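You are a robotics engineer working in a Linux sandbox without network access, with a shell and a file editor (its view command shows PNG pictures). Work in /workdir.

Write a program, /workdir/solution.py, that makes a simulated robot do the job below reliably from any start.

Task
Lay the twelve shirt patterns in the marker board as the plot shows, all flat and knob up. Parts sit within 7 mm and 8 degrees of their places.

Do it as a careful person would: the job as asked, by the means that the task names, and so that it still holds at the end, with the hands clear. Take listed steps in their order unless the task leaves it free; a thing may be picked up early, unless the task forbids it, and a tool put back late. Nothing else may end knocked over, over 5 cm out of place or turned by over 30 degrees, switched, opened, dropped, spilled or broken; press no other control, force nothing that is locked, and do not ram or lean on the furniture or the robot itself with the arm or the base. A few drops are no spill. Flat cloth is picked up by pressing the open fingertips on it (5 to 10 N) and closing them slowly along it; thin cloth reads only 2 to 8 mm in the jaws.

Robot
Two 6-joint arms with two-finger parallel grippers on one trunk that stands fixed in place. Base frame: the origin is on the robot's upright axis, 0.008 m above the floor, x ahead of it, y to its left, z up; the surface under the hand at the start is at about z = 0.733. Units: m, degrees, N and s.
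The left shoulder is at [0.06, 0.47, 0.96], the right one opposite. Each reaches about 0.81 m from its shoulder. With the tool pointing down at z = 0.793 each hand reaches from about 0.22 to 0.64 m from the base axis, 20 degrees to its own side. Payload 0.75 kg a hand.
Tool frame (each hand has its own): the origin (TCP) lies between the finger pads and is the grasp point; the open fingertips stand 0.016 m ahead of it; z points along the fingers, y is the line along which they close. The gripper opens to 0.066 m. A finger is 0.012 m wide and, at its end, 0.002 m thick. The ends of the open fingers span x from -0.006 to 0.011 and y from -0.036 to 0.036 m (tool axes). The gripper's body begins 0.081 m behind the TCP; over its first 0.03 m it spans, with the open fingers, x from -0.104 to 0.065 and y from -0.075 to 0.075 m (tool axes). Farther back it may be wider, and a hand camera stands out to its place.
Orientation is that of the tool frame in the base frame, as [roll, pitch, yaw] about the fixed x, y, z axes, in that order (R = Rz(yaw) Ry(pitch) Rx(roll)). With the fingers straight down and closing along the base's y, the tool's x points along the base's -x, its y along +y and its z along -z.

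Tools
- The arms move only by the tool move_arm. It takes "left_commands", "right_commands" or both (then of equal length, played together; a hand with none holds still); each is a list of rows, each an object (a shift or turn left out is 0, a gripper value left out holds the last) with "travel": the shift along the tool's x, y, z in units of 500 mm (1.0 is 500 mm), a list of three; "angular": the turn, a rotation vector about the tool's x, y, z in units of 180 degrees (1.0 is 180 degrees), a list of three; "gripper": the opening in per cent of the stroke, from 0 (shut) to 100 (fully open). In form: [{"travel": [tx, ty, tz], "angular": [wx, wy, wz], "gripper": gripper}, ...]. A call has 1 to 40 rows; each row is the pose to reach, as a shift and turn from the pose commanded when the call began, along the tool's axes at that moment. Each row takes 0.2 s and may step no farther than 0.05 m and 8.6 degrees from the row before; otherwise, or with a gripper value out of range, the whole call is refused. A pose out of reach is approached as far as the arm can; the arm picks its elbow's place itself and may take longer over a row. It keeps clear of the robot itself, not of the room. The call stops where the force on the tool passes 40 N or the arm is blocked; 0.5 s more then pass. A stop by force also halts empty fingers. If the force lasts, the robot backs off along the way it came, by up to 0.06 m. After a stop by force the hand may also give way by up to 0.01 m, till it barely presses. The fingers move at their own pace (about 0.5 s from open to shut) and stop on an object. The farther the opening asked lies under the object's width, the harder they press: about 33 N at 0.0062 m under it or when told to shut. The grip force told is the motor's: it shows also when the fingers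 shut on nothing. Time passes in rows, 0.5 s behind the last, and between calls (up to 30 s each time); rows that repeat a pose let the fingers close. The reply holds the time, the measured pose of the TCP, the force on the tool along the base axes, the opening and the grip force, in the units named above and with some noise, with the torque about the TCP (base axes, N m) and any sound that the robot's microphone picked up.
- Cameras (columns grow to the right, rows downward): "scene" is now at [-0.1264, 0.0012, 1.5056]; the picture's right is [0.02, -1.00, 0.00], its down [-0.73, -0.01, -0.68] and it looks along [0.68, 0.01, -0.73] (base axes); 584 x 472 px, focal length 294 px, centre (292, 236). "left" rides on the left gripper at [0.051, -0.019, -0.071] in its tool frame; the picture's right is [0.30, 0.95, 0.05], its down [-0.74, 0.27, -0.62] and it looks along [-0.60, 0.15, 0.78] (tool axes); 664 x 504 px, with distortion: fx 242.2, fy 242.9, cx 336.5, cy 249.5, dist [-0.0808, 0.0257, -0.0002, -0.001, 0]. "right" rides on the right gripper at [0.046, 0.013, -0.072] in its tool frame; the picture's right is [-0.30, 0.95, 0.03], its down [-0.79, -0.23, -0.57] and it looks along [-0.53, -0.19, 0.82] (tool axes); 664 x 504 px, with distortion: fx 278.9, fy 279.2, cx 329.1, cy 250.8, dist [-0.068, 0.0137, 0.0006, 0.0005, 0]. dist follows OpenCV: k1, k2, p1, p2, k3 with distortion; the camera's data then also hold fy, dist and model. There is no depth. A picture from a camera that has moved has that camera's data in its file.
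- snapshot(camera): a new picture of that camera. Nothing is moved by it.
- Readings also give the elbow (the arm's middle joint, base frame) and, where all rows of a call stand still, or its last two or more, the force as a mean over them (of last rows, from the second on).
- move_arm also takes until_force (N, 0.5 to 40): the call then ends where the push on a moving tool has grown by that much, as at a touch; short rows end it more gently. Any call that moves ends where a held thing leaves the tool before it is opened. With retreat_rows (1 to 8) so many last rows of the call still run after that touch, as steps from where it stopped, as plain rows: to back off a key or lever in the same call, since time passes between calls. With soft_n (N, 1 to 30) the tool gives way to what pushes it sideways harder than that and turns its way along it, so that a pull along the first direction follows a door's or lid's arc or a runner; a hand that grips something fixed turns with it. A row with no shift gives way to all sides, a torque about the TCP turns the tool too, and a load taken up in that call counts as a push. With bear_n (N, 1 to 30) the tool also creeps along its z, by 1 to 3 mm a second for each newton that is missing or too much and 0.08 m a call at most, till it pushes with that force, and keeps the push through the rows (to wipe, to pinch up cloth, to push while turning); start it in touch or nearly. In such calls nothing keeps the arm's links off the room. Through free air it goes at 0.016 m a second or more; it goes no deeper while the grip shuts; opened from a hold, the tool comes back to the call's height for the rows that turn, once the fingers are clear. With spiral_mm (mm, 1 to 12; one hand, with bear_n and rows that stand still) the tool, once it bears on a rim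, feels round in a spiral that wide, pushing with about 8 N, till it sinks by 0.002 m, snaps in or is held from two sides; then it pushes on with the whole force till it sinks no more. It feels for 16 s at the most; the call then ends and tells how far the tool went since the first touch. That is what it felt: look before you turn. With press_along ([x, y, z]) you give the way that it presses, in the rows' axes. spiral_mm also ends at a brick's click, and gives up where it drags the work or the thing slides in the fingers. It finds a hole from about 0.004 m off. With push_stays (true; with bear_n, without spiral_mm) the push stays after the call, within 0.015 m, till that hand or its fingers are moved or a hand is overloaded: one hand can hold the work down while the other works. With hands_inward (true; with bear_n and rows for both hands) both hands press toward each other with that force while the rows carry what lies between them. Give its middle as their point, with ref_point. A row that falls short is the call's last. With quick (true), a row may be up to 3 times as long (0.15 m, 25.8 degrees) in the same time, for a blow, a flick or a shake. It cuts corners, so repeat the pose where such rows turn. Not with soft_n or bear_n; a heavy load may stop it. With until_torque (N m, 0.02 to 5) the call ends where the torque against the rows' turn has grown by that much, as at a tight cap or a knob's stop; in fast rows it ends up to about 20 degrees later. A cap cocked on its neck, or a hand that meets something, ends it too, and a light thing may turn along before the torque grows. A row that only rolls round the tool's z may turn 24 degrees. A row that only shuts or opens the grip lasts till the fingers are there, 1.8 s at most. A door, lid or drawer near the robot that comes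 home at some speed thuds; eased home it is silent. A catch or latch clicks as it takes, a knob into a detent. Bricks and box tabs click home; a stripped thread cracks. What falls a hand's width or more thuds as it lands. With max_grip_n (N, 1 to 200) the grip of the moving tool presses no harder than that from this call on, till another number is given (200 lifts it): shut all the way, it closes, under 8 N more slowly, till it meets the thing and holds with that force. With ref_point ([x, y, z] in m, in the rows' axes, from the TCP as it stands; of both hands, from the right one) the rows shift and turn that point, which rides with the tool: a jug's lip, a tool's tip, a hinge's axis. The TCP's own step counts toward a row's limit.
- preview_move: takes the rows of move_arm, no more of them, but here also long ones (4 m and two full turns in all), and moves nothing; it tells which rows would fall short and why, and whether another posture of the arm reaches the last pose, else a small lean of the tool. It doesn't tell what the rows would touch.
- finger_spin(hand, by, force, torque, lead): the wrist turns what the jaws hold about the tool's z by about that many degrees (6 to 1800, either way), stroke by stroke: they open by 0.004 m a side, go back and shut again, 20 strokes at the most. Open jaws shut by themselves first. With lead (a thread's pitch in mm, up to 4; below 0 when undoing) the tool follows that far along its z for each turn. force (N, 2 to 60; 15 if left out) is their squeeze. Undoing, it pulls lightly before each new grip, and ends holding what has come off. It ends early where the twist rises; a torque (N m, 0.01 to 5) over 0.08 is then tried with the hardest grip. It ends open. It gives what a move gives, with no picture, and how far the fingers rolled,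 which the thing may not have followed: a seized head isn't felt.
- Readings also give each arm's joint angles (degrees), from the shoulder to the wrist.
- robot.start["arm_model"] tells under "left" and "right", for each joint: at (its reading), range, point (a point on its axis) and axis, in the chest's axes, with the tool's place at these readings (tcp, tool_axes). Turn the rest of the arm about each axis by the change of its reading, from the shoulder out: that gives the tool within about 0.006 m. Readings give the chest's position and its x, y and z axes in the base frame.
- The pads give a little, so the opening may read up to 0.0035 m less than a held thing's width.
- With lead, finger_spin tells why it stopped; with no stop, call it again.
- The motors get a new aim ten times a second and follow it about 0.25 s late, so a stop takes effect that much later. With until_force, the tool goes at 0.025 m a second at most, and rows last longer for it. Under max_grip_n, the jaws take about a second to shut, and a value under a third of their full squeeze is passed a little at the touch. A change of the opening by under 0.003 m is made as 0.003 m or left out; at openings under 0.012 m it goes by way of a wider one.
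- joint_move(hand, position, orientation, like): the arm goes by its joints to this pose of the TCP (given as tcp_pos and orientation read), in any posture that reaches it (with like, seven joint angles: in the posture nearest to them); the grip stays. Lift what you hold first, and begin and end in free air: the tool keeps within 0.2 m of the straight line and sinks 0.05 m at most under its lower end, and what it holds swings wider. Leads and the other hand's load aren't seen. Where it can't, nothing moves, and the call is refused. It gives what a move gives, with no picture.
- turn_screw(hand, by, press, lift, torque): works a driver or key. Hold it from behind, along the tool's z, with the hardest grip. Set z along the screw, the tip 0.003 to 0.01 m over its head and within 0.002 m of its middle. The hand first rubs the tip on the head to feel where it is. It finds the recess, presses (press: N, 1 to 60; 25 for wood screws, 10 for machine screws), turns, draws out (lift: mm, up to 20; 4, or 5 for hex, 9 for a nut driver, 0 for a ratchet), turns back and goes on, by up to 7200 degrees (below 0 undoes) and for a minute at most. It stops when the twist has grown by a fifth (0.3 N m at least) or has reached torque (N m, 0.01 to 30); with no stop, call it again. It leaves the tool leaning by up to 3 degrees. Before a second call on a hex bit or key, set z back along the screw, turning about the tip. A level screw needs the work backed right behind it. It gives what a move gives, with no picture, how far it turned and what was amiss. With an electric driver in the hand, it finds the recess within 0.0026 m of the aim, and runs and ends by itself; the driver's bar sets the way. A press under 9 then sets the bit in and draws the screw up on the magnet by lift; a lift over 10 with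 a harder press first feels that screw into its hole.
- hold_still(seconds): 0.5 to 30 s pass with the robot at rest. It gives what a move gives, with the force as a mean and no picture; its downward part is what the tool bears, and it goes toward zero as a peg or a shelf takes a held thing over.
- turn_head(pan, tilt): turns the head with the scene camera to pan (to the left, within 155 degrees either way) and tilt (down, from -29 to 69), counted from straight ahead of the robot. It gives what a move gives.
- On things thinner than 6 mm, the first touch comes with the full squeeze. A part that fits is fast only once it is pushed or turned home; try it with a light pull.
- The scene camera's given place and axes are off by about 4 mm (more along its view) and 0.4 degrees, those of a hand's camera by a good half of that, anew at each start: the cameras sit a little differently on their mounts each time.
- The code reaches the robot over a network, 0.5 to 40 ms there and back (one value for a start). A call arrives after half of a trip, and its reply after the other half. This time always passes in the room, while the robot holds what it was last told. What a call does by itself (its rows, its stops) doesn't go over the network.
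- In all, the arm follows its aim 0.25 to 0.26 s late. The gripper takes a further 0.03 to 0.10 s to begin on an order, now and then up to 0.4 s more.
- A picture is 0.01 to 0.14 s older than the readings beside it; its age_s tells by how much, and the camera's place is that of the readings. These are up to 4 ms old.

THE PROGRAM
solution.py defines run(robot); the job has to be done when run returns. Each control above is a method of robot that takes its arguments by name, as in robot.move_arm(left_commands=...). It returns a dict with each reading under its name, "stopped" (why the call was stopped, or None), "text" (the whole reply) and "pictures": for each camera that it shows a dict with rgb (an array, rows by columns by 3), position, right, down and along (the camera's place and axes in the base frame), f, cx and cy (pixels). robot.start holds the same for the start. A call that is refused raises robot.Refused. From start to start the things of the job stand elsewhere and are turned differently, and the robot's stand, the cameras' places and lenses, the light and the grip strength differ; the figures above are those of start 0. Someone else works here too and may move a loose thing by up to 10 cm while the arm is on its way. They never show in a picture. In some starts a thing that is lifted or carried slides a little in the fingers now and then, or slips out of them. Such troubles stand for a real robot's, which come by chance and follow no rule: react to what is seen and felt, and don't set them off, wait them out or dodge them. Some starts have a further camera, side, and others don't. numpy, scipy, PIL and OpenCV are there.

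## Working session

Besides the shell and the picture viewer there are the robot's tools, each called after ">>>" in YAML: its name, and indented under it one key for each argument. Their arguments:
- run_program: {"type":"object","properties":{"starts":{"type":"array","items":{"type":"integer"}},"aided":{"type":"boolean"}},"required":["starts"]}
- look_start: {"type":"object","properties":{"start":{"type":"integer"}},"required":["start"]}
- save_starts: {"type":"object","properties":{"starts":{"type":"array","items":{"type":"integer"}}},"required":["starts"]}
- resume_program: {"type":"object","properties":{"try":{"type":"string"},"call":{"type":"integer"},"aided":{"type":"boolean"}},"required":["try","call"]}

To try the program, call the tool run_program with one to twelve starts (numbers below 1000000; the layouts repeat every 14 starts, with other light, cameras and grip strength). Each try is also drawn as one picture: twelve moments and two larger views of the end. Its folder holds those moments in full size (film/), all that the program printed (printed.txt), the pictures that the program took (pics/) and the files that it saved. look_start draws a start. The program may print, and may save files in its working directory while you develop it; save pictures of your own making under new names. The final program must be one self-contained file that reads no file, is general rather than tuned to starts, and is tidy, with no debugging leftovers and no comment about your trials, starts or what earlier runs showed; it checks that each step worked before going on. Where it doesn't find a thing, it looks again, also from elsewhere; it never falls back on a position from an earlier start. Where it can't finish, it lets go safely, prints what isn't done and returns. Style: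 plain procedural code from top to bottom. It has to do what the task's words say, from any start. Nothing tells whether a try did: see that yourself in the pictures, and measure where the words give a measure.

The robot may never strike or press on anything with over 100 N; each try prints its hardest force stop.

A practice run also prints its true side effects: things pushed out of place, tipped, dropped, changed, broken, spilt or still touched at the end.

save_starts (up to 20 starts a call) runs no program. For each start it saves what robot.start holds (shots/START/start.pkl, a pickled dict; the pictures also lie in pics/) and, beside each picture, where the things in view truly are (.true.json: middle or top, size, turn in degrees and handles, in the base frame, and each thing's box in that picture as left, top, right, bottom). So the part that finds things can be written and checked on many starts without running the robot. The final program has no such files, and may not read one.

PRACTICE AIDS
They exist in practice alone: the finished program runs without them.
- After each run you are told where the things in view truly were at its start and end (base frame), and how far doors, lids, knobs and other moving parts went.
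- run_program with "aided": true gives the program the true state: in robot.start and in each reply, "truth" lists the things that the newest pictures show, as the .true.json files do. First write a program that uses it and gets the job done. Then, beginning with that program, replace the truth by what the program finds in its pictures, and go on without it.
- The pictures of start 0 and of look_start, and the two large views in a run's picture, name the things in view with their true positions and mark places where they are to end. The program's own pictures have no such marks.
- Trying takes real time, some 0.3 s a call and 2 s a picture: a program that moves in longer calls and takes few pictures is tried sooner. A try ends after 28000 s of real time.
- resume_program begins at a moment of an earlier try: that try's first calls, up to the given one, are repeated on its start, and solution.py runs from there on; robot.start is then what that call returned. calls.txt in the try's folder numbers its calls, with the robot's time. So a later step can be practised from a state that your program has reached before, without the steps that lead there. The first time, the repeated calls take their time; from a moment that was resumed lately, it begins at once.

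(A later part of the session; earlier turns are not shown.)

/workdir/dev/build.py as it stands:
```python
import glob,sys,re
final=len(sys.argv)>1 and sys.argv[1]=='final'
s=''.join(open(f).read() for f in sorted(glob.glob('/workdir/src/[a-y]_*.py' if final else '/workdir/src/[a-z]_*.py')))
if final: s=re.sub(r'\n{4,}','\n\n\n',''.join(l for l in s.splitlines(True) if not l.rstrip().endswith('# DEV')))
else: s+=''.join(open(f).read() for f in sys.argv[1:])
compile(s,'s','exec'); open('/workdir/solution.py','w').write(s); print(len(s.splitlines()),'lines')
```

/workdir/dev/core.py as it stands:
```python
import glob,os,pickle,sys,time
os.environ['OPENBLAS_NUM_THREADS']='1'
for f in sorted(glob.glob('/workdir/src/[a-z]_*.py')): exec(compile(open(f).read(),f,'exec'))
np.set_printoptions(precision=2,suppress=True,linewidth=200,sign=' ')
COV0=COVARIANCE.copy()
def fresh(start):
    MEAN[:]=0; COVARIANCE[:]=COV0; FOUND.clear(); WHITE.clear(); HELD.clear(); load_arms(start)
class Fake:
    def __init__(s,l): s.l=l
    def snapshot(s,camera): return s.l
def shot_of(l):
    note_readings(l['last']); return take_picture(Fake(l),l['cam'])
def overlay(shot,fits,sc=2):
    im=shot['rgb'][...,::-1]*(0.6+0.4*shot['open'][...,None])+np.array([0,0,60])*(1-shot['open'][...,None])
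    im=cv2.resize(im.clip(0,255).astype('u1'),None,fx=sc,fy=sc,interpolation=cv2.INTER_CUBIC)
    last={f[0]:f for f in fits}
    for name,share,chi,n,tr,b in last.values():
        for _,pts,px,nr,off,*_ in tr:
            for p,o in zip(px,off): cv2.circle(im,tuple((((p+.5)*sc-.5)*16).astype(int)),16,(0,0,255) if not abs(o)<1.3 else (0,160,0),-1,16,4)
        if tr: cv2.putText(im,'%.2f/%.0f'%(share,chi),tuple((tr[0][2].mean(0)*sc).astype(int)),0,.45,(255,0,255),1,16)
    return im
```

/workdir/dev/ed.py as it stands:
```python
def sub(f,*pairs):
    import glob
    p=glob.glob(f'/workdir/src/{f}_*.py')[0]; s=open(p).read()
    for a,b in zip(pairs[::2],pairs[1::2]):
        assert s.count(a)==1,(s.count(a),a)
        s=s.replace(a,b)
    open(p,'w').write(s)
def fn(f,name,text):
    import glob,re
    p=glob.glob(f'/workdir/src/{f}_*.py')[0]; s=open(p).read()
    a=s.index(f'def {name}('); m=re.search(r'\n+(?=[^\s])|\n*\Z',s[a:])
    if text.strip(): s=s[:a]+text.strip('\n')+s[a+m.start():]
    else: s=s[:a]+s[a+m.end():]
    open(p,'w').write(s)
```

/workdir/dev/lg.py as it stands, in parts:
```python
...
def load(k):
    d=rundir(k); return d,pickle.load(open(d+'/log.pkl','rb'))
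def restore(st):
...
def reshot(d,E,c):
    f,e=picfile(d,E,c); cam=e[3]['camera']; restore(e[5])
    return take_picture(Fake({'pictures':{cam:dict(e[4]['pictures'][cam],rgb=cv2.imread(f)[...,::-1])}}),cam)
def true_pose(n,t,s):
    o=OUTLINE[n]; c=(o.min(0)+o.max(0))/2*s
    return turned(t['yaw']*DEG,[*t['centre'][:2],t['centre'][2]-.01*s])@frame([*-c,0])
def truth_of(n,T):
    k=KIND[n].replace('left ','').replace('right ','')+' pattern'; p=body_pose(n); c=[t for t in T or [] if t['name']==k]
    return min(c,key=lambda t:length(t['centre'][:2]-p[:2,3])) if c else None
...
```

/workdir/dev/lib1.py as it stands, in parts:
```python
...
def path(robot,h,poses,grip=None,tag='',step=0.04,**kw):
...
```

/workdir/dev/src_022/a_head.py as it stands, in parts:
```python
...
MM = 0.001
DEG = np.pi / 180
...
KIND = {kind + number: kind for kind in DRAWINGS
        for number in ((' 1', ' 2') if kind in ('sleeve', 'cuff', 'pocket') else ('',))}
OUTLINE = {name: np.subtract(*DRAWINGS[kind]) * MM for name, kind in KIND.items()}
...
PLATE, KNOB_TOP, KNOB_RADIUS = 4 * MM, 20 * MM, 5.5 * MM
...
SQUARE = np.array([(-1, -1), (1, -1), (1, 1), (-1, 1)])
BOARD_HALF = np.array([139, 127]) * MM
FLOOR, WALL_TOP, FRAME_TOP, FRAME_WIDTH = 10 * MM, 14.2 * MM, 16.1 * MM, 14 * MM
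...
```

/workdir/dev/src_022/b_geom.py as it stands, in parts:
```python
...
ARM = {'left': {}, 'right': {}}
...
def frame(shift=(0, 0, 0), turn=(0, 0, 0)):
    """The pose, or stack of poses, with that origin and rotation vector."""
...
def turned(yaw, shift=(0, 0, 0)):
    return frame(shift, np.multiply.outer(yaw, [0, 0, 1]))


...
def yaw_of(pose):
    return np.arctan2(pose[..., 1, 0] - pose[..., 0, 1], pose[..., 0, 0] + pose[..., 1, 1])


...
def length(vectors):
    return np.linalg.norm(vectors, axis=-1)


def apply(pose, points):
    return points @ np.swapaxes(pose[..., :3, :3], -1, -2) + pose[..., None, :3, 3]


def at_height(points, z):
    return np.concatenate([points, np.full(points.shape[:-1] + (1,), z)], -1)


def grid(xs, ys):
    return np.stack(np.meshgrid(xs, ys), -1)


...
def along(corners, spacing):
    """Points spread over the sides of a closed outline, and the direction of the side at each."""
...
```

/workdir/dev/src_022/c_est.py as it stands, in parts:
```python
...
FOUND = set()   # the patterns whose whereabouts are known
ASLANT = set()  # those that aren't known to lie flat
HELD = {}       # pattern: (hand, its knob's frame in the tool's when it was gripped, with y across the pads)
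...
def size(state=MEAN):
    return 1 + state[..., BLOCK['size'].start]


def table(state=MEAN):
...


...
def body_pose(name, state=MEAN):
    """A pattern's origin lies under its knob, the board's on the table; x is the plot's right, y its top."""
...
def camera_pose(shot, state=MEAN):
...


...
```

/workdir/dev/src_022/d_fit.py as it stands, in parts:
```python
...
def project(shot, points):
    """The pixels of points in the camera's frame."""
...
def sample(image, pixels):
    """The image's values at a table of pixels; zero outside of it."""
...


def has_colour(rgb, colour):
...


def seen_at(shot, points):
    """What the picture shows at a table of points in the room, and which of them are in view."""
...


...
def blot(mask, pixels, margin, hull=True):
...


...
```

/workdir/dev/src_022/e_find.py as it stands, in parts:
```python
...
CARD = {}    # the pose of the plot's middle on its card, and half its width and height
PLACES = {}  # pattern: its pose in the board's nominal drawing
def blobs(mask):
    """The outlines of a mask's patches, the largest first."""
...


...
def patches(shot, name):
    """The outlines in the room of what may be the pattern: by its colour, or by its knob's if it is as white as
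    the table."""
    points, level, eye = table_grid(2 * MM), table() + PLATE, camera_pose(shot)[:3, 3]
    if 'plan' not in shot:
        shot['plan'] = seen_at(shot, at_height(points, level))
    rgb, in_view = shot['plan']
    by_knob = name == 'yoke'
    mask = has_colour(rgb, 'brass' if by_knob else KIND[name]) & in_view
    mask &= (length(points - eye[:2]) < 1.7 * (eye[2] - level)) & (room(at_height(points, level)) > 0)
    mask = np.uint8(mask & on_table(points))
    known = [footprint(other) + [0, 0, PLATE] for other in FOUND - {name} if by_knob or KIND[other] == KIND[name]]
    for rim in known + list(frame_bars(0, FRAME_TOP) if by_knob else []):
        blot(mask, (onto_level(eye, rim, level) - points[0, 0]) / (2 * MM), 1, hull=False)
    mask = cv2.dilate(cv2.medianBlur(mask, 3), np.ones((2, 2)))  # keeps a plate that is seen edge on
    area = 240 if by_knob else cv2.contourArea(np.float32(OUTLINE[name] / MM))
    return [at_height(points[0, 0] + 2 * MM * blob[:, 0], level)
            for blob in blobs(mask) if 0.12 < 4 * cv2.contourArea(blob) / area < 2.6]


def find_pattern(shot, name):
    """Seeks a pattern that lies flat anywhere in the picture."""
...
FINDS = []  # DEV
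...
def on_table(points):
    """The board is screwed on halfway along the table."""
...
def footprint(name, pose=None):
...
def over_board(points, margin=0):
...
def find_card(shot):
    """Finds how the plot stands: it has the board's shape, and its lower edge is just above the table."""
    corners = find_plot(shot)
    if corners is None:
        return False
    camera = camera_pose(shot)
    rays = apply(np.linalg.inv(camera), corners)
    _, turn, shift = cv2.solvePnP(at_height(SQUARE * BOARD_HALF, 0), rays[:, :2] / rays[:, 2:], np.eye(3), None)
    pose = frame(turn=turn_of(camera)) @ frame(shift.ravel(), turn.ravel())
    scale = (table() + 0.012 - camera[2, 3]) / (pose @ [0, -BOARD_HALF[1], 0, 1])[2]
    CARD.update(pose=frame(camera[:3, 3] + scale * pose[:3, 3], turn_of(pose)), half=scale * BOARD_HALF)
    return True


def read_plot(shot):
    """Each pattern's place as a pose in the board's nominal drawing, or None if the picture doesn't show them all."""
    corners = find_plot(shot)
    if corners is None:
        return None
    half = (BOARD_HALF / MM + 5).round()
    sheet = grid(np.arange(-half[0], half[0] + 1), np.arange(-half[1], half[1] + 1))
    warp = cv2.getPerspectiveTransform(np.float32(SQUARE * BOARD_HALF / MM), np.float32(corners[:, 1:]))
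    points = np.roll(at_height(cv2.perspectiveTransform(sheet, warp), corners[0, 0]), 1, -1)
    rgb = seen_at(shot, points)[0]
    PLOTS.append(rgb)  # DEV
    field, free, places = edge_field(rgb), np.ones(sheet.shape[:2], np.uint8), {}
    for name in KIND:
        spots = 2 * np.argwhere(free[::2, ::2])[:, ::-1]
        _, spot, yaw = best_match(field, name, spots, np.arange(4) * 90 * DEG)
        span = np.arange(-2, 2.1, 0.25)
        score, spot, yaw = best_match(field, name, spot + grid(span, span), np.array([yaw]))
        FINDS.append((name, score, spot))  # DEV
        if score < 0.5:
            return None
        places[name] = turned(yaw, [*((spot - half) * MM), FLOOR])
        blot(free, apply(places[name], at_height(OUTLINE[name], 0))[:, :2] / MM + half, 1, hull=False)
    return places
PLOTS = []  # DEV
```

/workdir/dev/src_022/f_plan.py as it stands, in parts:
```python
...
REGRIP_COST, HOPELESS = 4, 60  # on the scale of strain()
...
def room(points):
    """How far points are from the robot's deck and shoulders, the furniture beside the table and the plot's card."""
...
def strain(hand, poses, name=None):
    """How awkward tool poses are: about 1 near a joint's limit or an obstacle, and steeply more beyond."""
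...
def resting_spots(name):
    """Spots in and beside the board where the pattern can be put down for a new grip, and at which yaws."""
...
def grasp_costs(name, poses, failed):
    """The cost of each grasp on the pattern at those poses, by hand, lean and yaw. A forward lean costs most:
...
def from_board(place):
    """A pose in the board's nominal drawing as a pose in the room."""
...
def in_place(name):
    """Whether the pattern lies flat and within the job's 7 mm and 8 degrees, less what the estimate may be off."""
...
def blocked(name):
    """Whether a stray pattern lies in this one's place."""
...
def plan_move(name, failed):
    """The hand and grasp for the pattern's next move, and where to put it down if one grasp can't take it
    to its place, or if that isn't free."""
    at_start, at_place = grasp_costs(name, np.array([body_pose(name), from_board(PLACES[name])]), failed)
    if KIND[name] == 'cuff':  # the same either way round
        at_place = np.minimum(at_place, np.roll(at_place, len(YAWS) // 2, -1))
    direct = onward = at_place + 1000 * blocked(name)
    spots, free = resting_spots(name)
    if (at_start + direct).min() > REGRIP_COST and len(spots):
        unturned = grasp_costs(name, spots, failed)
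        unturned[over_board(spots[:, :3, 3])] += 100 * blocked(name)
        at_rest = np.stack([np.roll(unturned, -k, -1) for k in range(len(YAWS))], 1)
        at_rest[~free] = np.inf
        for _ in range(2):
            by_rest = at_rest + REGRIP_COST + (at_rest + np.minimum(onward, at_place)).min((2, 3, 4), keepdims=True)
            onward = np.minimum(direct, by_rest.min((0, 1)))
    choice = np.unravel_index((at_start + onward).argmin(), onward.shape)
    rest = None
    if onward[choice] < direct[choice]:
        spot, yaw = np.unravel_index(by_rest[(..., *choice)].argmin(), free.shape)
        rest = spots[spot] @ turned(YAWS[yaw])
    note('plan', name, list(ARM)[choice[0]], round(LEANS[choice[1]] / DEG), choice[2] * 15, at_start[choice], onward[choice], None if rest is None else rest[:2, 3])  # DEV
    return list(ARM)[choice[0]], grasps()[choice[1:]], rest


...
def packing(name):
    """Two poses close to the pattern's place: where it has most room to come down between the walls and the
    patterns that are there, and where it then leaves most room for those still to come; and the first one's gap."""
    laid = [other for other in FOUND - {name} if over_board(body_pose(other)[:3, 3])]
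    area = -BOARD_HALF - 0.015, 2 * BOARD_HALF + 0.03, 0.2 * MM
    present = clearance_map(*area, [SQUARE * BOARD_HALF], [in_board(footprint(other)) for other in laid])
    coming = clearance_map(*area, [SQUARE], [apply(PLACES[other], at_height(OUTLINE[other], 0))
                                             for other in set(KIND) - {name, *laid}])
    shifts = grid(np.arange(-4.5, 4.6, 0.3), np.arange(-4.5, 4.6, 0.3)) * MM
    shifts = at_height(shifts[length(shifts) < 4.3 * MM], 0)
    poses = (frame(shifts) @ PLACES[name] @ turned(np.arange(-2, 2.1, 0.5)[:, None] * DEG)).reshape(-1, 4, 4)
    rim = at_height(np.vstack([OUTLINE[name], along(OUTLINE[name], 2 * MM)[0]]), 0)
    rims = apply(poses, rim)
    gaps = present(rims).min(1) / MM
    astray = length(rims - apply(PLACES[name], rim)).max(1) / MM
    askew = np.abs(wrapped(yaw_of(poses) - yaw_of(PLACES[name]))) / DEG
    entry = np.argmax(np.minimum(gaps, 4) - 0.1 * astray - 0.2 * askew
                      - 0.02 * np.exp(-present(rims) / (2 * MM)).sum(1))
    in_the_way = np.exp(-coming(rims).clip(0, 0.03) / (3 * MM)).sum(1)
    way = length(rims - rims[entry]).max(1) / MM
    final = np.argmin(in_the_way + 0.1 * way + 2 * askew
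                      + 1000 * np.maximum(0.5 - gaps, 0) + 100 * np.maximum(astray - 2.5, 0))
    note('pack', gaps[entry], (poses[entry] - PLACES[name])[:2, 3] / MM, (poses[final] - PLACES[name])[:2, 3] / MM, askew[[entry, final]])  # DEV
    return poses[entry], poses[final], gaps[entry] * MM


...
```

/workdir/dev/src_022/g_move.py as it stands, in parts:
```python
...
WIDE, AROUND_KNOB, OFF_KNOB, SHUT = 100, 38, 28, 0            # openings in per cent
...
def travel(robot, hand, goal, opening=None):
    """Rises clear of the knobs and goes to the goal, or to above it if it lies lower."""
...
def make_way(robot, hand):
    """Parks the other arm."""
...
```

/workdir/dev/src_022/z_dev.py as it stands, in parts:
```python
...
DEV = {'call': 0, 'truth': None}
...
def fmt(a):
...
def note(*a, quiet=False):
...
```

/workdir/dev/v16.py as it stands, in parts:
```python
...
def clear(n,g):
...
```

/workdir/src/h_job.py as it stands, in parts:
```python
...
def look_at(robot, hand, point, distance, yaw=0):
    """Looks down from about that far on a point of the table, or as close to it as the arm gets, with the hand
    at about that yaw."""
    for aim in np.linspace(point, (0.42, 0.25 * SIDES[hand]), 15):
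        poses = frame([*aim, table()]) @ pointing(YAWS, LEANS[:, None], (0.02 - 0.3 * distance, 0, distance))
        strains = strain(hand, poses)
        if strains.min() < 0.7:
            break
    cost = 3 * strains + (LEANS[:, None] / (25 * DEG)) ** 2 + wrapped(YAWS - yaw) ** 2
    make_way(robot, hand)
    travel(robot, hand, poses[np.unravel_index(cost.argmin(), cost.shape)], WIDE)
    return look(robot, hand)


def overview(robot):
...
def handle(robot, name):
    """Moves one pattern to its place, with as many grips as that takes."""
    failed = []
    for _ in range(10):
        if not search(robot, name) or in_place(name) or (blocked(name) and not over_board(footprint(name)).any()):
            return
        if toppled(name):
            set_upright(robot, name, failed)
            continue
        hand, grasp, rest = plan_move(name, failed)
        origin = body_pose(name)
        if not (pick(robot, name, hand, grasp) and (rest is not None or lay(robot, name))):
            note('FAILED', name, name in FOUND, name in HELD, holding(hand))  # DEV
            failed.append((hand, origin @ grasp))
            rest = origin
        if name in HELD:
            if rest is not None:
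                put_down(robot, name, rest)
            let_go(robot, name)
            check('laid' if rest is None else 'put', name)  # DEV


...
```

```bash
cd /workdir/dev; cat ed.py; python3 -c "import cv2; print(cv2.__version__, hasattr(cv2,'approxPolyN'))"; python3 - <<'E'
from ed import *
fn('e','find_plot','''def paper_edge(rgb, start, end):
    """The line near two pixels at which the white paper begins, to the right of the way between them."""
    outward = (end - start)[::-1] * [1, -1]
    band = start + grid(np.linspace(-0.03, 0.04, 81), np.linspace(0.05, 0.95, 40)) @ [outward, end - start]
    whiter = ndimage.gaussian_filter1d(sample(rgb.min(-1), band), 3, order=1)
    dx, dy, x, y = cv2.fitLine(band[np.arange(40), whiter.argmax(1)], cv2.DIST_L1, 0, 0.01, 0.001).ravel()
    return np.cross([x, y, 1], [dx, dy, 0])


def find_plot(shot):
    """Points in line with the plot's corners, counter-clockwise from its lower left, or None."""
    wall = np.roll(at_height(grid(np.arange(0.6, -0.6, -MM), np.arange(0.55, 1.2, MM)), 0.8), 1, -1)
    rgb, in_view = seen_at(shot, wall)
    for blob in blobs((np.ptp(rgb, axis=-1) > 0.22 * rgb.max(-1)) & in_view)[:4]:
        within = cv2.fillPoly(np.zeros(in_view.shape, np.uint8), [blob], 1) > 0
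        hull = cv2.convexHull(blob)
        corners = cv2.approxPolyDP(hull, 0.04 * cv2.arcLength(hull, True), True)[:, 0]
        shares = [has_colour(rgb[within][None], kind).mean() for kind in ('back', 'sleeve', 'left front')]
        if len(corners) != 4 or min(shares) < 0.05:
            continue
        corners = np.roll(corners, -corners.sum(1).argmin(), 0)
        for _ in range(4):
            lines = [paper_edge(rgb, start, end) for start, end in zip(corners, np.roll(corners, -1, 0))]
            crossings = np.cross(np.roll(lines, 1, 0), lines)
            corners = crossings[:, :2] / crossings[:, 2:]
        return wall[0, 0] + corners @ [[0, -MM, 0], [0, 0, MM]]
    return None
''')
E
cat > w3.py <<'E'
from lg import *
import core,lg
out,M=pickle.load(open('plots2.pkl','rb'))
def canon(P):
    P=P.copy()
    for a,k in ((3,1),(8,0),(10,1)):
        if P[a,k]>P[a+1,k]: P[[a,a+1]]=P[[a+1,a]]
    return P
from multiprocessing import Pool
def one(o):
    n,sh,pose,P,sc,sp,tb=o
    core.camera_pose=lambda s,state=None: pose
    FINDS.clear(); Q=read_plot(sh)
    if Q is None: return n,None,None
    return n,canon(np.array([Q[k][:2,3]/MM for k in KIND])),min(f[1] for f in FINDS)
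R=Pool(8).map(one,out)
M=np.median([r[1] for r in R if r[1] is not None],0); print(M.T)
for n,Q,s in R: print(n, None if Q is None else '%.1f %.2f'%(length(Q-M).max(),s),end='; ')
E
time python3 w3.py
```

```text
def sub(f,*pairs):
    import glob
    p=glob.glob(f'/workdir/src/{f}_*.py')[0]; s=open(p).read()
    for a,b in zip(pairs[::2],pairs[1::2]):
        assert s.count(a)==1,(s.count(a),a)
        s=s.replace(a,b)
    open(p,'w').write(s)
def fn(f,name,text):
    import glob,re
    p=glob.glob(f'/workdir/src/{f}_*.py')[0]; s=open(p).read()
    a=s.index(f'def {name}('); m=re.search(r'\n+(?=[^\s])|\n*\Z',s[a:])
    if text.strip(): s=s[:a]+text.strip('\n')+s[a+m.start():]
    else: s=s[:a]+s[a+m.end():]
    open(p,'w').write(s)
4.12.0 True
[[-64.75 -67.   -57.    75.    77.    60.75  43.    80.5   39.5   92.   124.   124.  ]
 [-64.5   26.75  92.   -81.25  -2.    51.    77.25  95.25 115.   115.    51.    85.  ]]
011_start1 0.8 0.83; 011_start2 0.5 0.85; 011_start3 0.8 0.77; 011_start6 0.4 0.86; 012_start11 1.1 0.84; 012_start4 0.8 0.77; 012_start5 0.6 0.87; 012_start6 0.8 0.85; 012_start7 1.1 0.79; 013_start10 0.8 0.83; 013_start12 0.9 0.79; 013_start13 0.8 0.73; 013_start4 0.7 0.77; 013_start8 1.0 0.75; 013_start9 0.4 0.83; 014_start10 0.8 0.74; 014_start12 1.0 0.79; 014_start13 0.8 0.73; 014_start4 1.0 0.79; 014_start8 1.0 0.76; 014_start9 0.5 0.83; 015_start12 0.8 0.80; 015_start13 1.0 0.72; 015_start8 0.9 0.74; 015_start9 0.4 0.83; 017_start100 1.0 0.86; 017_start101 0.8 0.81; 017_start102 1.2 0.72; 017_start103 0.9 0.80; 017_start104 1.0 0.80; 017_start105 0.9 0.82; 017_start106 0.2 0.89; 017_start107 0.8 0.76; 019_start211 0.9 0.83; 021_start305 1.0 0.84; 021_start306 0.9 0.78; 021_start307 0.5 0.89; 021_start308 1.2 0.82; 021_start309 1.2 0.82; 021_start310 0.2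 0.89; 021_start311 1.0 0.84; 021_start312 1.0 0.73; 021_start313 1.0 0.71; 021_start314 0.8 0.86; 021_start315 1.0 0.77; 021_start316 0.8 0.80; 023_start405 None; 023_start409 0.9 0.83; 
real	0m31.877s
user	0m57.225s
sys	0m4.250s
```

```bash
cd /workdir/dev; cat > w4.py <<'E'
from lg import *
import core,lg
out,M=pickle.load(open('plots2.pkl','rb'))
ims=[]
for o in out:
  if o[0] in ('023_start405','021_start313'):
    n,sh,pose,P,sc,sp,tb=o
    core.camera_pose=lambda s,state=None: pose
    wall = np.roll(at_height(grid(np.arange(0.6, -0.6, -MM), np.arange(0.55, 1.2, MM)), 0.8), 1, -1)
    rgb, in_view = seen_at(sh, wall)
    im=np.uint8(rgb.clip(0,255))[...,::-1].copy()
    for blob in blobs((np.ptp(rgb, axis=-1) > 0.22 * rgb.max(-1)) & in_view)[:1]:
        hull = cv2.convexHull(blob); cv2.drawContours(im,[blob],-1,(255,255,0),1)
        corners = cv2.approxPolyDP(hull, 0.04 * cv2.arcLength(hull, True), True)[:, 0]
        print(cv2.approxPolyN(hull,4))
        corners = np.roll(corners, -corners.sum(1).argmin(), 0)
        for _ in range(5):
            print(corners.ravel())
            cv2.polylines(im,[np.int32(corners)],True,(255,0,255-50*_),1)
            lines = [paper_edge(rgb, start, end) for start, end in zip(corners, np.roll(corners, -1, 0))]
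            crossings = np.cross(np.roll(lines, 1, 0), lines)
            corners = crossings[:, :2] / crossings[:, 2:]
        x,y=np.int32(hull[:,0].mean(0)); ims.append(cv2.resize(cv2.getRectSubPix(im,(440,440),(int(x),int(y))),None,fx=2,fy=2)[::-1])
cv2.imwrite('a.png',np.hstack(ims))
E
python3 w4.py
```

```text
[[[ 781  140]
  [ 718  408]
  [ 459  410]
  [ 443  106]]]
[ 456  110  778  142  713  406  464  394]
[ 444.37  107.27  783.74  138.    716.8   412.67  457.31  403.49]
[ 443.15  107.24  783.65  138.07  717.19  410.78  458.05  408.02]
[ 443.22  107.03  783.59  137.86  717.42  410.72  458.13  407.95]
[ 442.97  107.1   783.76  137.96  717.26  410.87  458.23  408.12]
[[[ 899    0]
  [ 752  409]
  [ 450  403]
  [ 447    0]]]
[ 455    0  892   10  749  406  451  402]
[ 446.51   12.53  900.86    1.41  752.17  408.97  448.98  404.15]
[ 446.65   19.36  900.42    2.29  752.08  408.89  449.08  404.08]
[ 446.42   21.29  900.55    2.73  752.29  409.08  448.84  404.27]
[ 446.54   24.25  900.45    2.69  752.2   409.    448.93  404.19]
```

View /workdir/dev/a.png

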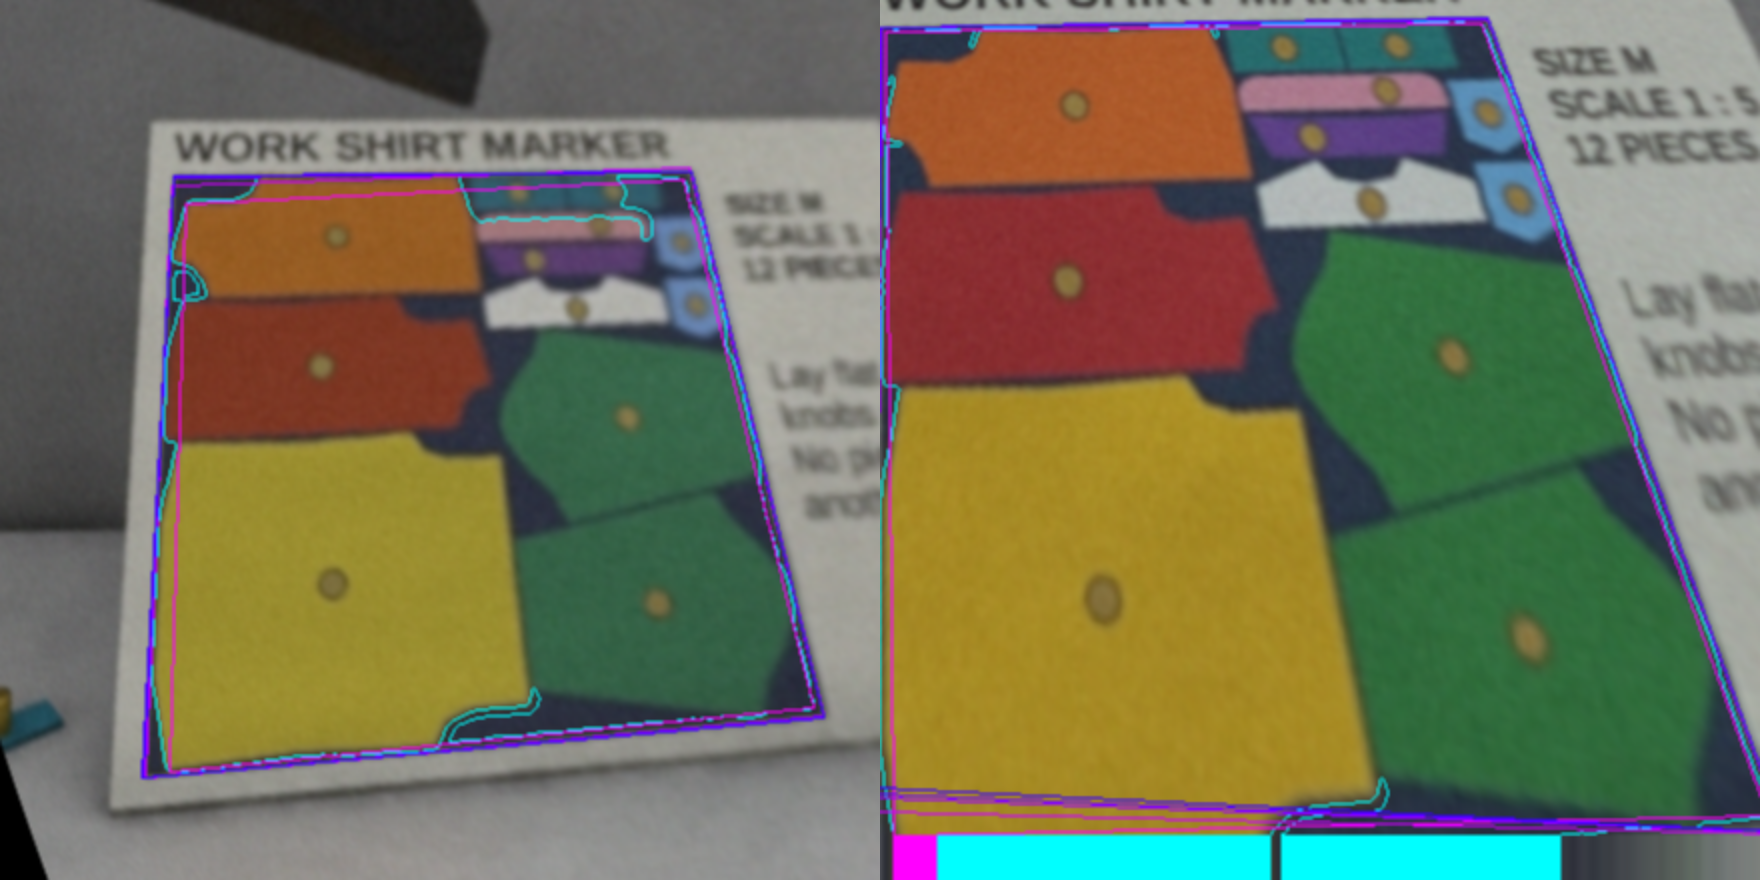

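```bash
cd /workdir/dev; python3 - <<'E'
from ed import *
fn('e','find_plot','''def find_plot(shot, plane, half):
    """Where the plot's corners appear on a part of an upright plane, counter-clockwise from its lower left, or None."""
    points = grid(np.arange(-half[0], half[0], MM), np.arange(-half[1], half[1], MM))
    rgb, in_view = seen_at(shot, apply(plane, at_height(points, 0)))
    for blob in blobs((np.ptp(rgb, axis=-1) > 0.22 * rgb.max(-1)) & in_view)[:4]:
        within = cv2.fillPoly(np.zeros(in_view.shape, np.uint8), [blob], 1) > 0
        hull = cv2.convexHull(blob)
        corners = cv2.approxPolyDP(hull, 0.04 * cv2.arcLength(hull, True), True)[:, 0]
        shares = [has_colour(rgb[within][None], kind).mean() for kind in ('back', 'sleeve', 'left front')]
        if len(corners) != 4 or min(shares) < 0.05:
            continue
        corners = np.roll(corners, -corners.sum(1).argmin(), 0)
        for _ in range(4):
            lines = [paper_edge(rgb, start, end) for start, end in zip(corners, np.roll(corners, -1, 0))]
            crossings = np.cross(np.roll(lines, 1, 0), lines)
            corners = crossings[:, :2] / crossings[:, 2:]
        return points[0, 0] + corners * MM
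    return None
''')
sub('e','''    corners = find_plot(shot)
    if corners is None:
        return False
    camera = camera_pose(shot)
    rays = apply(np.linalg.inv(camera), corners)
''','''    wall = turned(-90 * DEG, (0.8, 0, 0.85)) @ frame(turn=(90 * DEG, 0, 0))
    corners = find_plot(shot, wall, (0.6, 0.35))
    if corners is None:
        return False
    camera = camera_pose(shot)
    rays = apply(np.linalg.inv(camera) @ wall, at_height(corners, 0))
''','''    corners = find_plot(shot)
    if corners is None:
        return None
''','''    corners = find_plot(shot, CARD['pose'], CARD['half'] + 0.08)
    if corners is None:
        return None
''','''np.float32(corners[:, 1:]))
    points = np.roll(at_height(cv2.perspectiveTransform(sheet, warp), corners[0, 0]), 1, -1)
    rgb = seen_at(shot, points)[0]
''','''np.float32(corners))
    rgb = seen_at(shot, apply(CARD['pose'], at_height(cv2.perspectiveTransform(sheet, warp), 0)))[0]
''')
E
cat > w3.py <<'E'
from lg import *
import core,lg
def canon(P):
    P=P.copy()
    for a,k in ((3,1),(8,0),(10,1)):
        if P[a,k]>P[a+1,k]: P[[a,a+1]]=P[[a+1,a]]
    return P
from multiprocessing import Pool
def one(d):
    d,E=load(os.path.basename(d)); n=os.path.basename(d)
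    F=[e for e in E if e[0]=='fits' and any(f[2] is not None and f[2].shape==(2,) for f in e[3])]
    if not F: return
    e=F[-1]
    s0=[x for x in E if x[0]=='call' and x[2]=='snapshot' and x[3]['camera']=='scene'][0]
    sc=reshot(d,E,s0[1]); sh=reshot(d,E,e[1]); restore(e[4]); old=CARD['pose'].copy()
    ok=find_card(sc); moved=length((old-CARD['pose'])[:3,3])/MM
    c=find_plot(sh,CARD['pose'],CARD['half']+.08)
    FINDS.clear(); Q=read_plot(sh)
    if Q is None: return n,None,None
    out=max((np.abs(apply(Q[k],at_height(OUTLINE[k],0))[:,:2])-BOARD_HALF).max() for k in KIND)/MM
    return n,canon(np.array([Q[k][:2,3]/MM for k in KIND])),'%.2f %s %.0f c%.0f o%.1f'%(min(f[1] for f in FINDS),'' if ok else 'NOCARD',moved,np.abs(c-SQUARE*CARD['half']).max()/MM,out)
R=[r for r in Pool(8).map(one,[d for d in sorted(glob.glob('/workdir/runs/0*')) if os.path.exists(d+'/log.pkl') and int(os.path.basename(d)[:3])>=int(sys.argv[1])]) if r]
M=np.median([r[1] for r in R if r[1] is not None],0); print(M.T)
for n,Q,s in R: print(n[:3]+n[8:], None if Q is None else '%.1f %s'%(length(Q-M).max(),s),end='; ')
E
time python3 w3.py 13
```

```text
[[-64.75 -67.   -57.    75.    77.    61.    43.    80.5   39.5   92.   124.   124.  ]
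 [-64.5   26.75  92.   -81.25  -2.25  51.    77.25  95.25 115.   115.    51.    85.  ]]
013t10 0.8 0.83  1 c5 o-1.3; 013t12 0.9 0.79  5 c12 o-1.5; 013t13 1.0 0.72  1 c5 o-1.0; 013t4 1.2 0.77  27 c7 o-1.5; 013t8 0.8 0.75  8 c5 o-1.5; 013t9 0.6 0.83  7 c3 o-1.5; 014t10 0.8 0.74  30 c10 o-1.0; 014t12 1.0 0.79  5 c11 o-1.5; 014t13 1.0 0.73  7 c8 o-1.5; 014t4 1.0 0.79  4 c3 o-1.3; 014t8 1.0 0.76  12 c4 o-1.0; 014t9 0.5 0.84  8 c3 o-1.5; 015t12 0.8 0.80  10 c21 o-1.5; 015t13 1.0 0.72  1 c5 o-1.5; 015t8 1.0 0.74  10 c7 o-1.5; 015t9 0.5 0.83  5 c4 o-1.5; 017t100 1.0 0.87  1 c3 o-1.5; 017t101 0.8 0.81  1 c9 o-1.5; 017t102 1.2 0.72  11 c6 o-1.0; 017t103 0.8 0.79  11 c4 o-1.5; 017t104 1.0 0.80  1 c3 o-1.0; 017t105 0.9 0.82  21 c8 o-1.5; 017t106 0.8 0.89  17 c6 o-1.5; 017t107 0.9 0.76  7 c4 o-1.5; 019t211 0.9 0.83  32 c7 o-1.3; 021t305 1.0 0.84  3 c6 o-1.5; 021t306 0.9 0.78  3 c3 o-1.5; 021t307 0.5 0.89  13 c2 o-1.5; 021t308 1.2 0.82  2 c3 o-1.0; 021t309 0.8 0.82  5 c5 o-1.5; 021t310 0.2 0.89  12 c8 o-1.5; 021t311 1.0 0.85  12 c5 o-1.5; 021t312 1.0 0.73  26 c6 o-1.0; 021t313 1.0 0.71  10 c5 o-1.0; 021t314 0.9 0.86  3 c5 o-1.5; 021t315 1.0 0.77  11 c4 o-1.0; 021t316 0.8 0.80  3 c8 o-1.5; 023t405 1.0 0.83  23 c11 o-1.3; 023t409 0.9 0.83  22 c9 o-1.5; 
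real	0m34.819s
user	1m3.831s
sys	0m4.217s
```

```bash
cd /workdir/dev; python3 - <<'E'
from ed import *
sub('e','''        if score < 0.5:
            return None
        places[name] = turned(yaw, [*((spot - half) * MM), FLOOR])
        blot(free, apply(places[name], at_height(OUTLINE[name], 0))[:, :2] / MM + half, 1, hull=False)
''','''        places[name] = turned(yaw, [*((spot - half) * MM), FLOOR])
        rim = apply(places[name], at_height(OUTLINE[name], 0))[:, :2]
        if score < 0.55 or np.any(np.abs(rim) > BOARD_HALF):
            return None
        blot(free, rim / MM + half, 1, hull=False)
''')
E
cat > w5.py <<'E'
from lg import *
import core
d,E=load('023_start405')
e=[e for e in E if e[0]=='check' and e[1]==165][-1]; restore(e[4]); ASLANT.clear(); ASLANT.update(e[4]['ASLANT'])
for h in ARM:
    c=max(x[1] for x in E if x[0]=='call' and x[2]=='snapshot' and x[3]['camera']==h and x[1]<=165); s=reshot(d,E,c)
restore(e[4]); n='collar stand'; print(body_pose(n)[:3,3],yaw_of(body_pose(n))/DEG,blocked(n),table())
a,p=grasp_costs(n,np.array([body_pose(n),from_board(PLACES[n])]),[])
np.set_printoptions(precision=0,linewidth=200); print(a[0].clip(0,999).astype(int)); print(p[0].clip(0,999).astype(int))
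sp,fr=resting_spots(n); print(len(sp))
E
python3 w5.py; python3 lg.py 023_start405 560 2000 0 | grep -i 'stand' | cut -c1-170
```

```text
[ 0.85  0.18  0.74] -172.0 False 0.735673777309457
[[ 485  485  484  499  505  445  497  437  493  536  505  454  391  324  302  277  267  268  270  275  295  353  461  448]
 [ 473  470  493  506  492  465  476  452  432  476  485  435  375  335  314  293  277  258  270  290  306  357  460  438]
 [ 460  464  495  503  501  500  450  470  411  424  436  426  386  353  328  312  300  280  293  309  320  365  461  430]
 [ 447  455  451  461  483  468  453  454  441  392  414  421  411  374  356  352  339  317  330  348  357  378  466  422]
 [ 435  441  417  486  484  477  452  414  442  425  393  412  417  396  394  401  378  371  389  400  388  397  475  417]
 [ 426  424  398  460  449  460  473  409  409  428  419  406  423  415  400  448  422  429  436  433  397  420  486  406]
 [ 418  403  391  442  427  450  440  429  380  400  417  417  434  437  404  463  450  467  484  423  437  429  453  413]
 [ 415  382  402  423  388  397  405  422  384  382  409  423  446  452  426  492  486  476  442  448  445  392  476  423]
 [ 398  374  386  388  360  352  372  387  391  370  407  430  459  462  454  481  481  484  441  478  420  421  496  433]
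 [ 391  363  366  360  346  324  339  359  370  372  407  438  470  468  482  486  482  464  465  463  424  472  549  452]
 [ 405  355  349  337  319  296  312  335  352  362  409  446  480  472  509  515  512  447  483  451  476  522  579  468]]
[[ 272  308  349  402  428  412  373  367  337  295  274  275    6    2    2   48    2    2    8  273  271  286  285  284]
 [ 258  264  284  321  339  320  312  313  293  260  260  261   25    1    1   49    1    1   28  258  257  258  257  257]
 [ 247  244  243  243  256  259  258  260  249  248  247  248  150    2    1   49    1    1  167  245  245  246  246  246]
 [ 236  233  232  231  231  232  232  233  236  236  235  236  234  233   95  106   98  232  232  232  233  235  234  235]
 [ 228  225  224  224  224  224  224  225  227  228  227  228  226  224  224  273  224  223  223  224  226  228  227  227]
 [ 225  222  221  221  221  221  221  222  224  226  224  225  225  222  222  271  221  221  221  222  224  225  224  225]
 [ 226  224  223  223  223  223  223  224  226  228  227  227  229  226  225  274  224  224  224  225  227  228  227  227]
 [ 235  233   66   33   68  232  233  233  234  236  235  235  237  234  234  282  232  232  232  233  236  237  236  236]
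 [ 166    2    1    1    1    2  188  244  245  246  246  246  247  244  244  293  242  242  242  244  247  247  247  247]
 [  32    2    2    2    2    2   35  256  255  256  256  255  256  264  285  340  283  261  252  253  257  257  257  258]
 [  11    3    2    2    2    2   14  284  282  282  281  281  266  301  324  380  323  298  261  263  266  267  268  269]]
110
757 inspected collar stand
771 plan collar stand left -20 90 0.43 6.00 [0.32 -0.12]
780 pregrip collar stand err [0.60 -1.03 -0.05] -0.2 tilt 0/0.0 z [0.736, 0.757]
793 flat collar stand -0.20 0.33 13.00 0.97
793 put collar stand err [-1.01 -0.65 -0.09] -0.2 tilt 0/0.0 z [0.736, 0.757]
793 plan collar stand right -20 270 0.48 0.79 None
802 pregrip collar stand err [-1.30 -0.37 -0.08] 0.5 tilt 0/0.0 z [0.736, 0.757]
828 flat collar stand 0.05 0.28 2.00 1.00
828 laid collar stand err [-0.92 -0.84 -0.97] 0.1 tilt 0/0.0 z [0.746, 0.767] off [-2.87 -0.55] -0.1
```

```bash
cd /workdir/dev; cat > w6.py <<'E'
from lg import *
import core
d,E=load('023_start405')
for e in E:
    if e[0]=='fits' and e[1]<60:
        for f in e[3]:
            if f[2] is not None and f[2].shape==(4,4): print(e[1],f[0],'%.2f'%f[1],f[2][:2,3],[('%.2f'%g[1]) for g in e[2] if g[0]==f[0]])
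e=[e for e in E if e[0]=='fits' and e[1]==32][0]
sc=reshot(d,E,4); restore(e[4]); print(CARD)
im=np.uint8(sc['rgb'].clip(0,255))[...,::-1].copy(); im=cv2.resize(im,None,fx=4,fy=4,interpolation=cv2.INTER_CUBIC)
for n in FOUND:
    px=project(sc,apply(np.linalg.inv(camera_pose(sc)),footprint(n)+[0,0,PLATE])); cv2.polylines(im,[np.int32(px*4+2)],True,(255,0,255),1)
cv2.imwrite('a.png',im[550:1350,350:1900])
E
python3 w6.py
```

```text
32 back 0.69 [ 0.56  0.29] ['0.98']
32 left front 0.58 [ 0.24 -0.18] ['0.77']
32 right front 0.79 [ 0.41  0.3 ] ['0.96']
32 sleeve 1 0.79 [ 0.41 -0.21] ['0.98']
32 sleeve 2 0.79 [ 0.53 -0.27] ['0.98']
32 yoke 0.59 [ 0.46 -0.45] ['0.96']
32 collar 0.79 [ 0.37 -0.4 ] ['0.74']
32 collar stand 0.64 [ 0.85  0.18] []
32 cuff 1 0.76 [ 0.38  0.49] []
32 cuff 2 0.68 [ 0.31  0.37] ['0.89']
32 pocket 1 0.63 [ 0.35  0.42] []
32 pocket 2 0.54 [ 0.49  0.51] []
35 pocket 2 0.20 [ 0.3   0.06] []
38 pocket 2 0.10 [ 0.38  0.06] []
43 pocket 2 0.14 [ 0.39 -0.01] []
46 pocket 2 0.43 [ 0.5   0.51] []
48 pocket 2 0.20 [ 0.52  0.04] []
54 pocket 2 0.88 [ 0.5   0.52] ['1.00']
56 cuff 2 0.93 [ 0.31  0.38] ['0.99']
{'pose': array([[-0.07,  0.69, -0.72,  0.71],
       [-0.99,  0.05,  0.13,  0.01],
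       [ 0.13,  0.72,  0.68,  0.84],
       [ 0.  ,  0.  ,  0.  ,  1.  ]]), 'half': array([ 0.14,  0.13])}
```

View /workdir/dev/a.png

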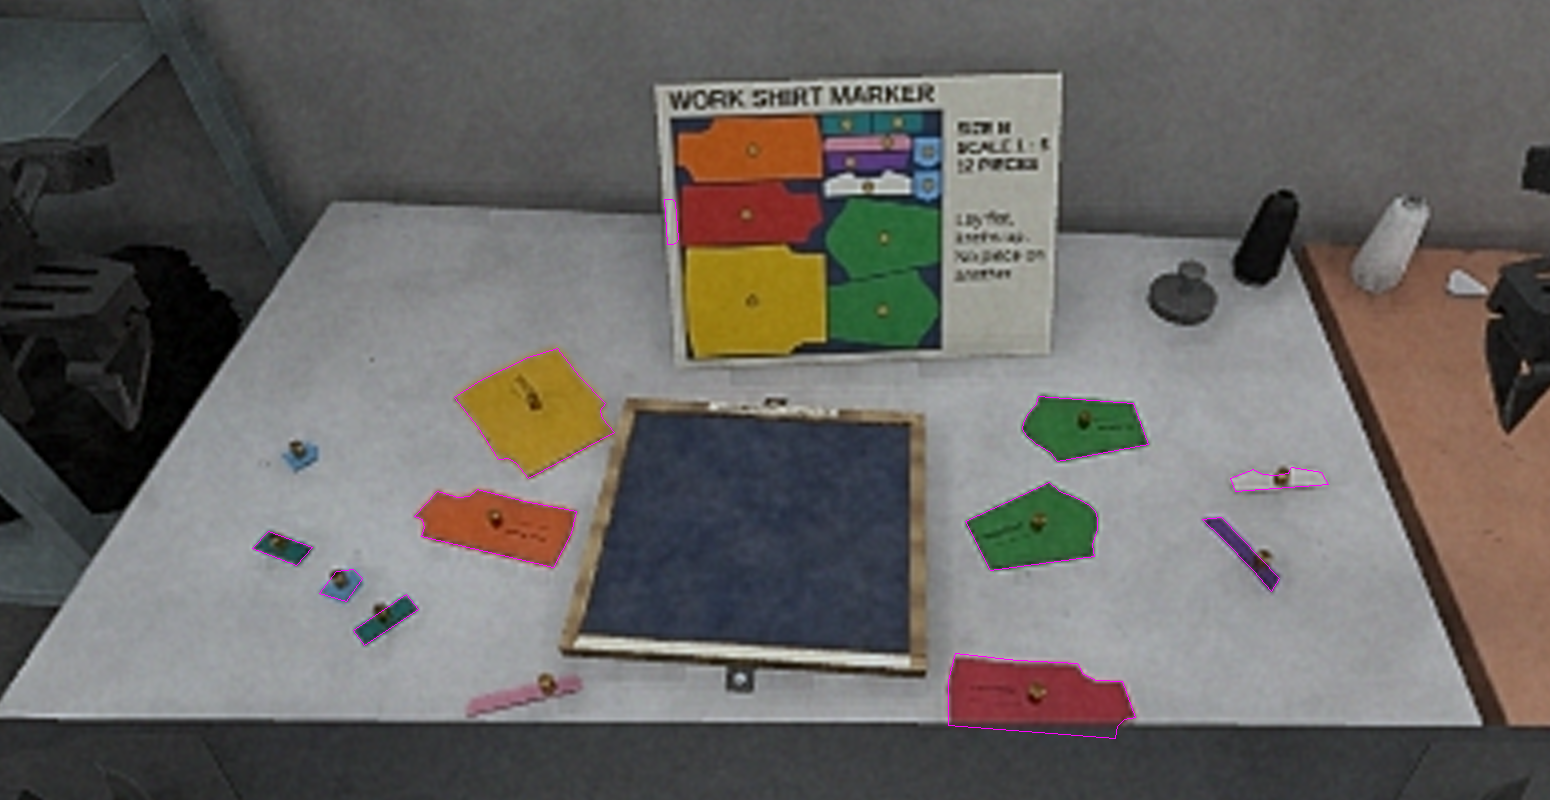

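```bash
cd /workdir/dev; python3 - <<'E'
from ed import *
sub('e','''    if 'plan' not in shot:
        shot['plan'] = seen_at(shot, at_height(points, level))
    rgb, in_view = shot['plan']
    by_knob = name == 'yoke'
    mask = has_colour(rgb, 'brass' if by_knob else KIND[name]) & in_view
    mask &= (length(points - eye[:2]) < 1.7 * (eye[2] - level)) & (room(at_height(points, level)) > 0)
    mask = np.uint8(mask & on_table(points))
''','''    if 'plan' not in shot:
        rgb, in_view = seen_at(shot, at_height(points, level))
        unhidden = room(np.linspace(at_height(points, level), eye, 12)[:3]).min(0) > 0
        steep = length(points - eye[:2]) < 1.7 * (eye[2] - level)
        shot['plan'] = rgb, in_view & unhidden & steep & on_table(points)
    rgb, usable = shot['plan']
    by_knob = name == 'yoke'
    mask = np.uint8(has_colour(rgb, 'brass' if by_knob else KIND[name]) & usable)
''')
fn('f','blocked','''def blockers(name):
    """The patterns that reach into this one's place, if they leave it too little room."""
    place = np.float32(footprint(name, from_board(PLACES[name]))[:, :2] / MM)
    others = {other for other in FOUND - {name} for point in along(footprint(other), 2 * MM)[0] / MM
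              if cv2.pointPolygonTest(place, tuple(point[:2]), False) > 0}
    return others if others and packing(name)[2] < 0.7 * MM else set()


def finished(name):
    """Whether the pattern is in place and leaves room for those that aren't yet."""
    return in_place(name) and not any(name in blockers(other) for other in KIND if not in_place(other))
''')
sub('f','''    direct = onward = at_place + 1000 * blocked(name)
''','''    blocked = bool(blockers(name))
    direct = onward = at_place + 1000 * blocked
''','100 * blocked(name)','100 * blocked',
'if over_board(body_pose(other)[:3, 3])]','if over_board(footprint(other)).any()]')
sub('h','in_place(name) or (blocked(name) and','finished(name) or (blockers(name) and',
'''    make_way(robot, hand)
    if strain(hand, tool, name) > HOPELESS or not travel(robot, hand, viewpoint, WIDE):
        return False
''','''    make_way(robot, hand)
    if strain(hand, tool, name) > HOPELESS or not travel(robot, hand, viewpoint, WIDE):
        FOUND.discard(name)
        return False
''','for _ in range(4):\n        for name in order','for _ in range(5):\n        for name in order')
E
cat > w7.py <<'E'
from lg import *
import core
from multiprocessing import Pool
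def one(d):
    d,E=load(os.path.basename(d)); n=os.path.basename(d); o=[]
    F=[e for e in E if e[0]=='fits' and any(f[2] is not None and f[2].shape==(2,) for f in e[3])]
    if not F: return
    e=F[-1]
    s0=[x for x in E if x[0]=='call' and x[2]=='snapshot' and x[3]['camera']=='scene'][0]
    sc=reshot(d,E,s0[1]); restore(e[4]); was=set(FOUND); FOUND.clear(); find_card(sc); t=time.time()
    for k in KIND: find_pattern(sc,k)
    t=time.time()-t
    bad=[]
    for k in FOUND:
        tr=truth_of(k,s0[4].get('truth'))
        if tr is None or length((true_pose(k,tr,size())-body_pose(k))[:2,3])>.015: bad.append((k,fmt(body_pose(k)[:2,3])))
    gaps={}; cur=None; unf=[]
    for e in E:
        if e[0]=='note' and e[2][0]=='plan': cur=e[2][1]
        if e[0]=='note' and e[2][0]=='pack': gaps[cur]=e[2][1]
        if e[0]=='check' and e[2]=='laid':
            restore(e[4]); ASLANT.clear(); ASLANT.update(e[4]['ASLANT']); t2=time.time()
            if in_place(e[3]) and not finished(e[3]): unf.append(e[3])
            t2=time.time()-t2
    g=min(gaps,key=gaps.get)
    return n,len(was),len(FOUND),bad,'%.1fs'%t,g,'%.1f'%gaps[g],unf
for r in Pool(8).map(one,[d for d in sorted(glob.glob('/workdir/runs/0*')) if os.path.exists(d+'/log.pkl') and int(os.path.basename(d)[:3])>=int(sys.argv[1])]):
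    if r: print(*r)
E
python3 w7.py 17
```

```text
017_start100 7 12 [] 24.1s right front 2.4 []
017_start101 8 12 [] 25.3s right front 2.4 []
017_start102 11 12 [] 20.8s right front 1.8 []
017_start103 10 12 [] 18.8s right front 1.9 []
017_start104 9 12 [] 23.9s right front 1.6 []
017_start105 9 12 [] 20.9s sleeve 2 2.2 []
017_start106 8 12 [] 18.5s back 2.2 []
017_start107 9 12 [] 16.6s right front 2.2 []
019_start211 9 12 [] 18.4s right front 2.6 []
021_start305 8 12 [] 26.3s right front 2.6 []
021_start306 9 12 [] 20.3s back 2.4 []
021_start307 9 12 [] 17.5s back 2.0 []
021_start308 9 12 [] 18.6s right front 2.5 []
021_start309 8 12 [] 21.5s right front 2.2 []
021_start310 7 12 [] 13.7s right front 2.0 []
021_start311 12 12 [] 24.6s right front 2.6 []
021_start312 9 12 [] 15.6s right front 2.4 []
021_start313 10 12 [] 21.7s right front 2.4 []
021_start314 8 12 [] 17.0s back 1.8 []
021_start315 11 12 [] 18.3s right front 2.1 []
021_start316 11 12 [] 14.5s right front 2.2 []
023_start405 11 12 [] 13.4s back -2.0 []
023_start409 8 12 [] 16.2s back 2.0 []
```

```bash
cd /workdir/dev; sed -i 's/    bad=\[\]/    bad=[]; now=len(FOUND)/; s/len(was),len(FOUND)/len(was),now/; s/time.time()/time.process_time()/g; s/gaps\[g\],unf/gaps[g],unf,"%.2f"%t2/' w7.py; python3 w7.py 21
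```

```text
021_start305 8 9 [] 6.1s right front 2.6 [] 0.00
021_start306 9 9 [] 4.4s back 2.4 [] 0.00
021_start307 9 10 [] 4.6s back 2.0 [] 0.00
021_start308 9 9 [] 4.9s right front 2.5 [] 0.00
021_start309 8 8 [] 5.5s right front 2.2 [] 0.00
021_start310 7 7 [] 3.8s right front 2.0 [] 0.00
021_start311 12 12 [] 5.9s right front 2.6 [] 0.00
021_start312 9 9 [] 3.6s right front 2.4 [] 0.00
021_start313 10 10 [] 6.0s right front 2.4 [] 0.00
021_start314 8 8 [] 5.7s back 1.8 [] 0.00
021_start315 11 10 [] 5.3s right front 2.1 [] 0.00
021_start316 11 11 [] 4.5s right front 2.2 [] 0.00
023_start405 11 10 [] 4.6s back -2.0 [] 0.00
023_start409 8 8 [] 7.0s back 2.0 [] 0.00
```

```bash
cd /workdir/dev; cat > x_room.py <<'E'


_packing, _let_go, _finished = packing, let_go, finished
SPOIL = {'left front': (0, -4.3), 'sleeve 1': (0, -4.3), 'collar stand': (0, -4.3), 'cuff 1': (-4.5, 0)}
LATE = {'left front'}
def packing(name):
    entry, final, gap = _packing(name)
    if name in SPOIL and name in HELD:
        final = frame([*np.multiply(SPOIL[name], MM), 0]) @ PLACES[name]; DEV['spoilt'] = name
    return entry, final, gap
def let_go(robot, name):
    if DEV.pop('spoilt', None) == name: del SPOIL[name]; note('SPOILT', name)
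    _let_go(robot, name)
def finished(name):
    if name in LATE and in_place(name):
        LATE.discard(name); return True
    r = _finished(name)
    if in_place(name) and not r: note('RELAY', name)
    return r
E
python3 build.py x_room.py
```

```text
1609 lines
```

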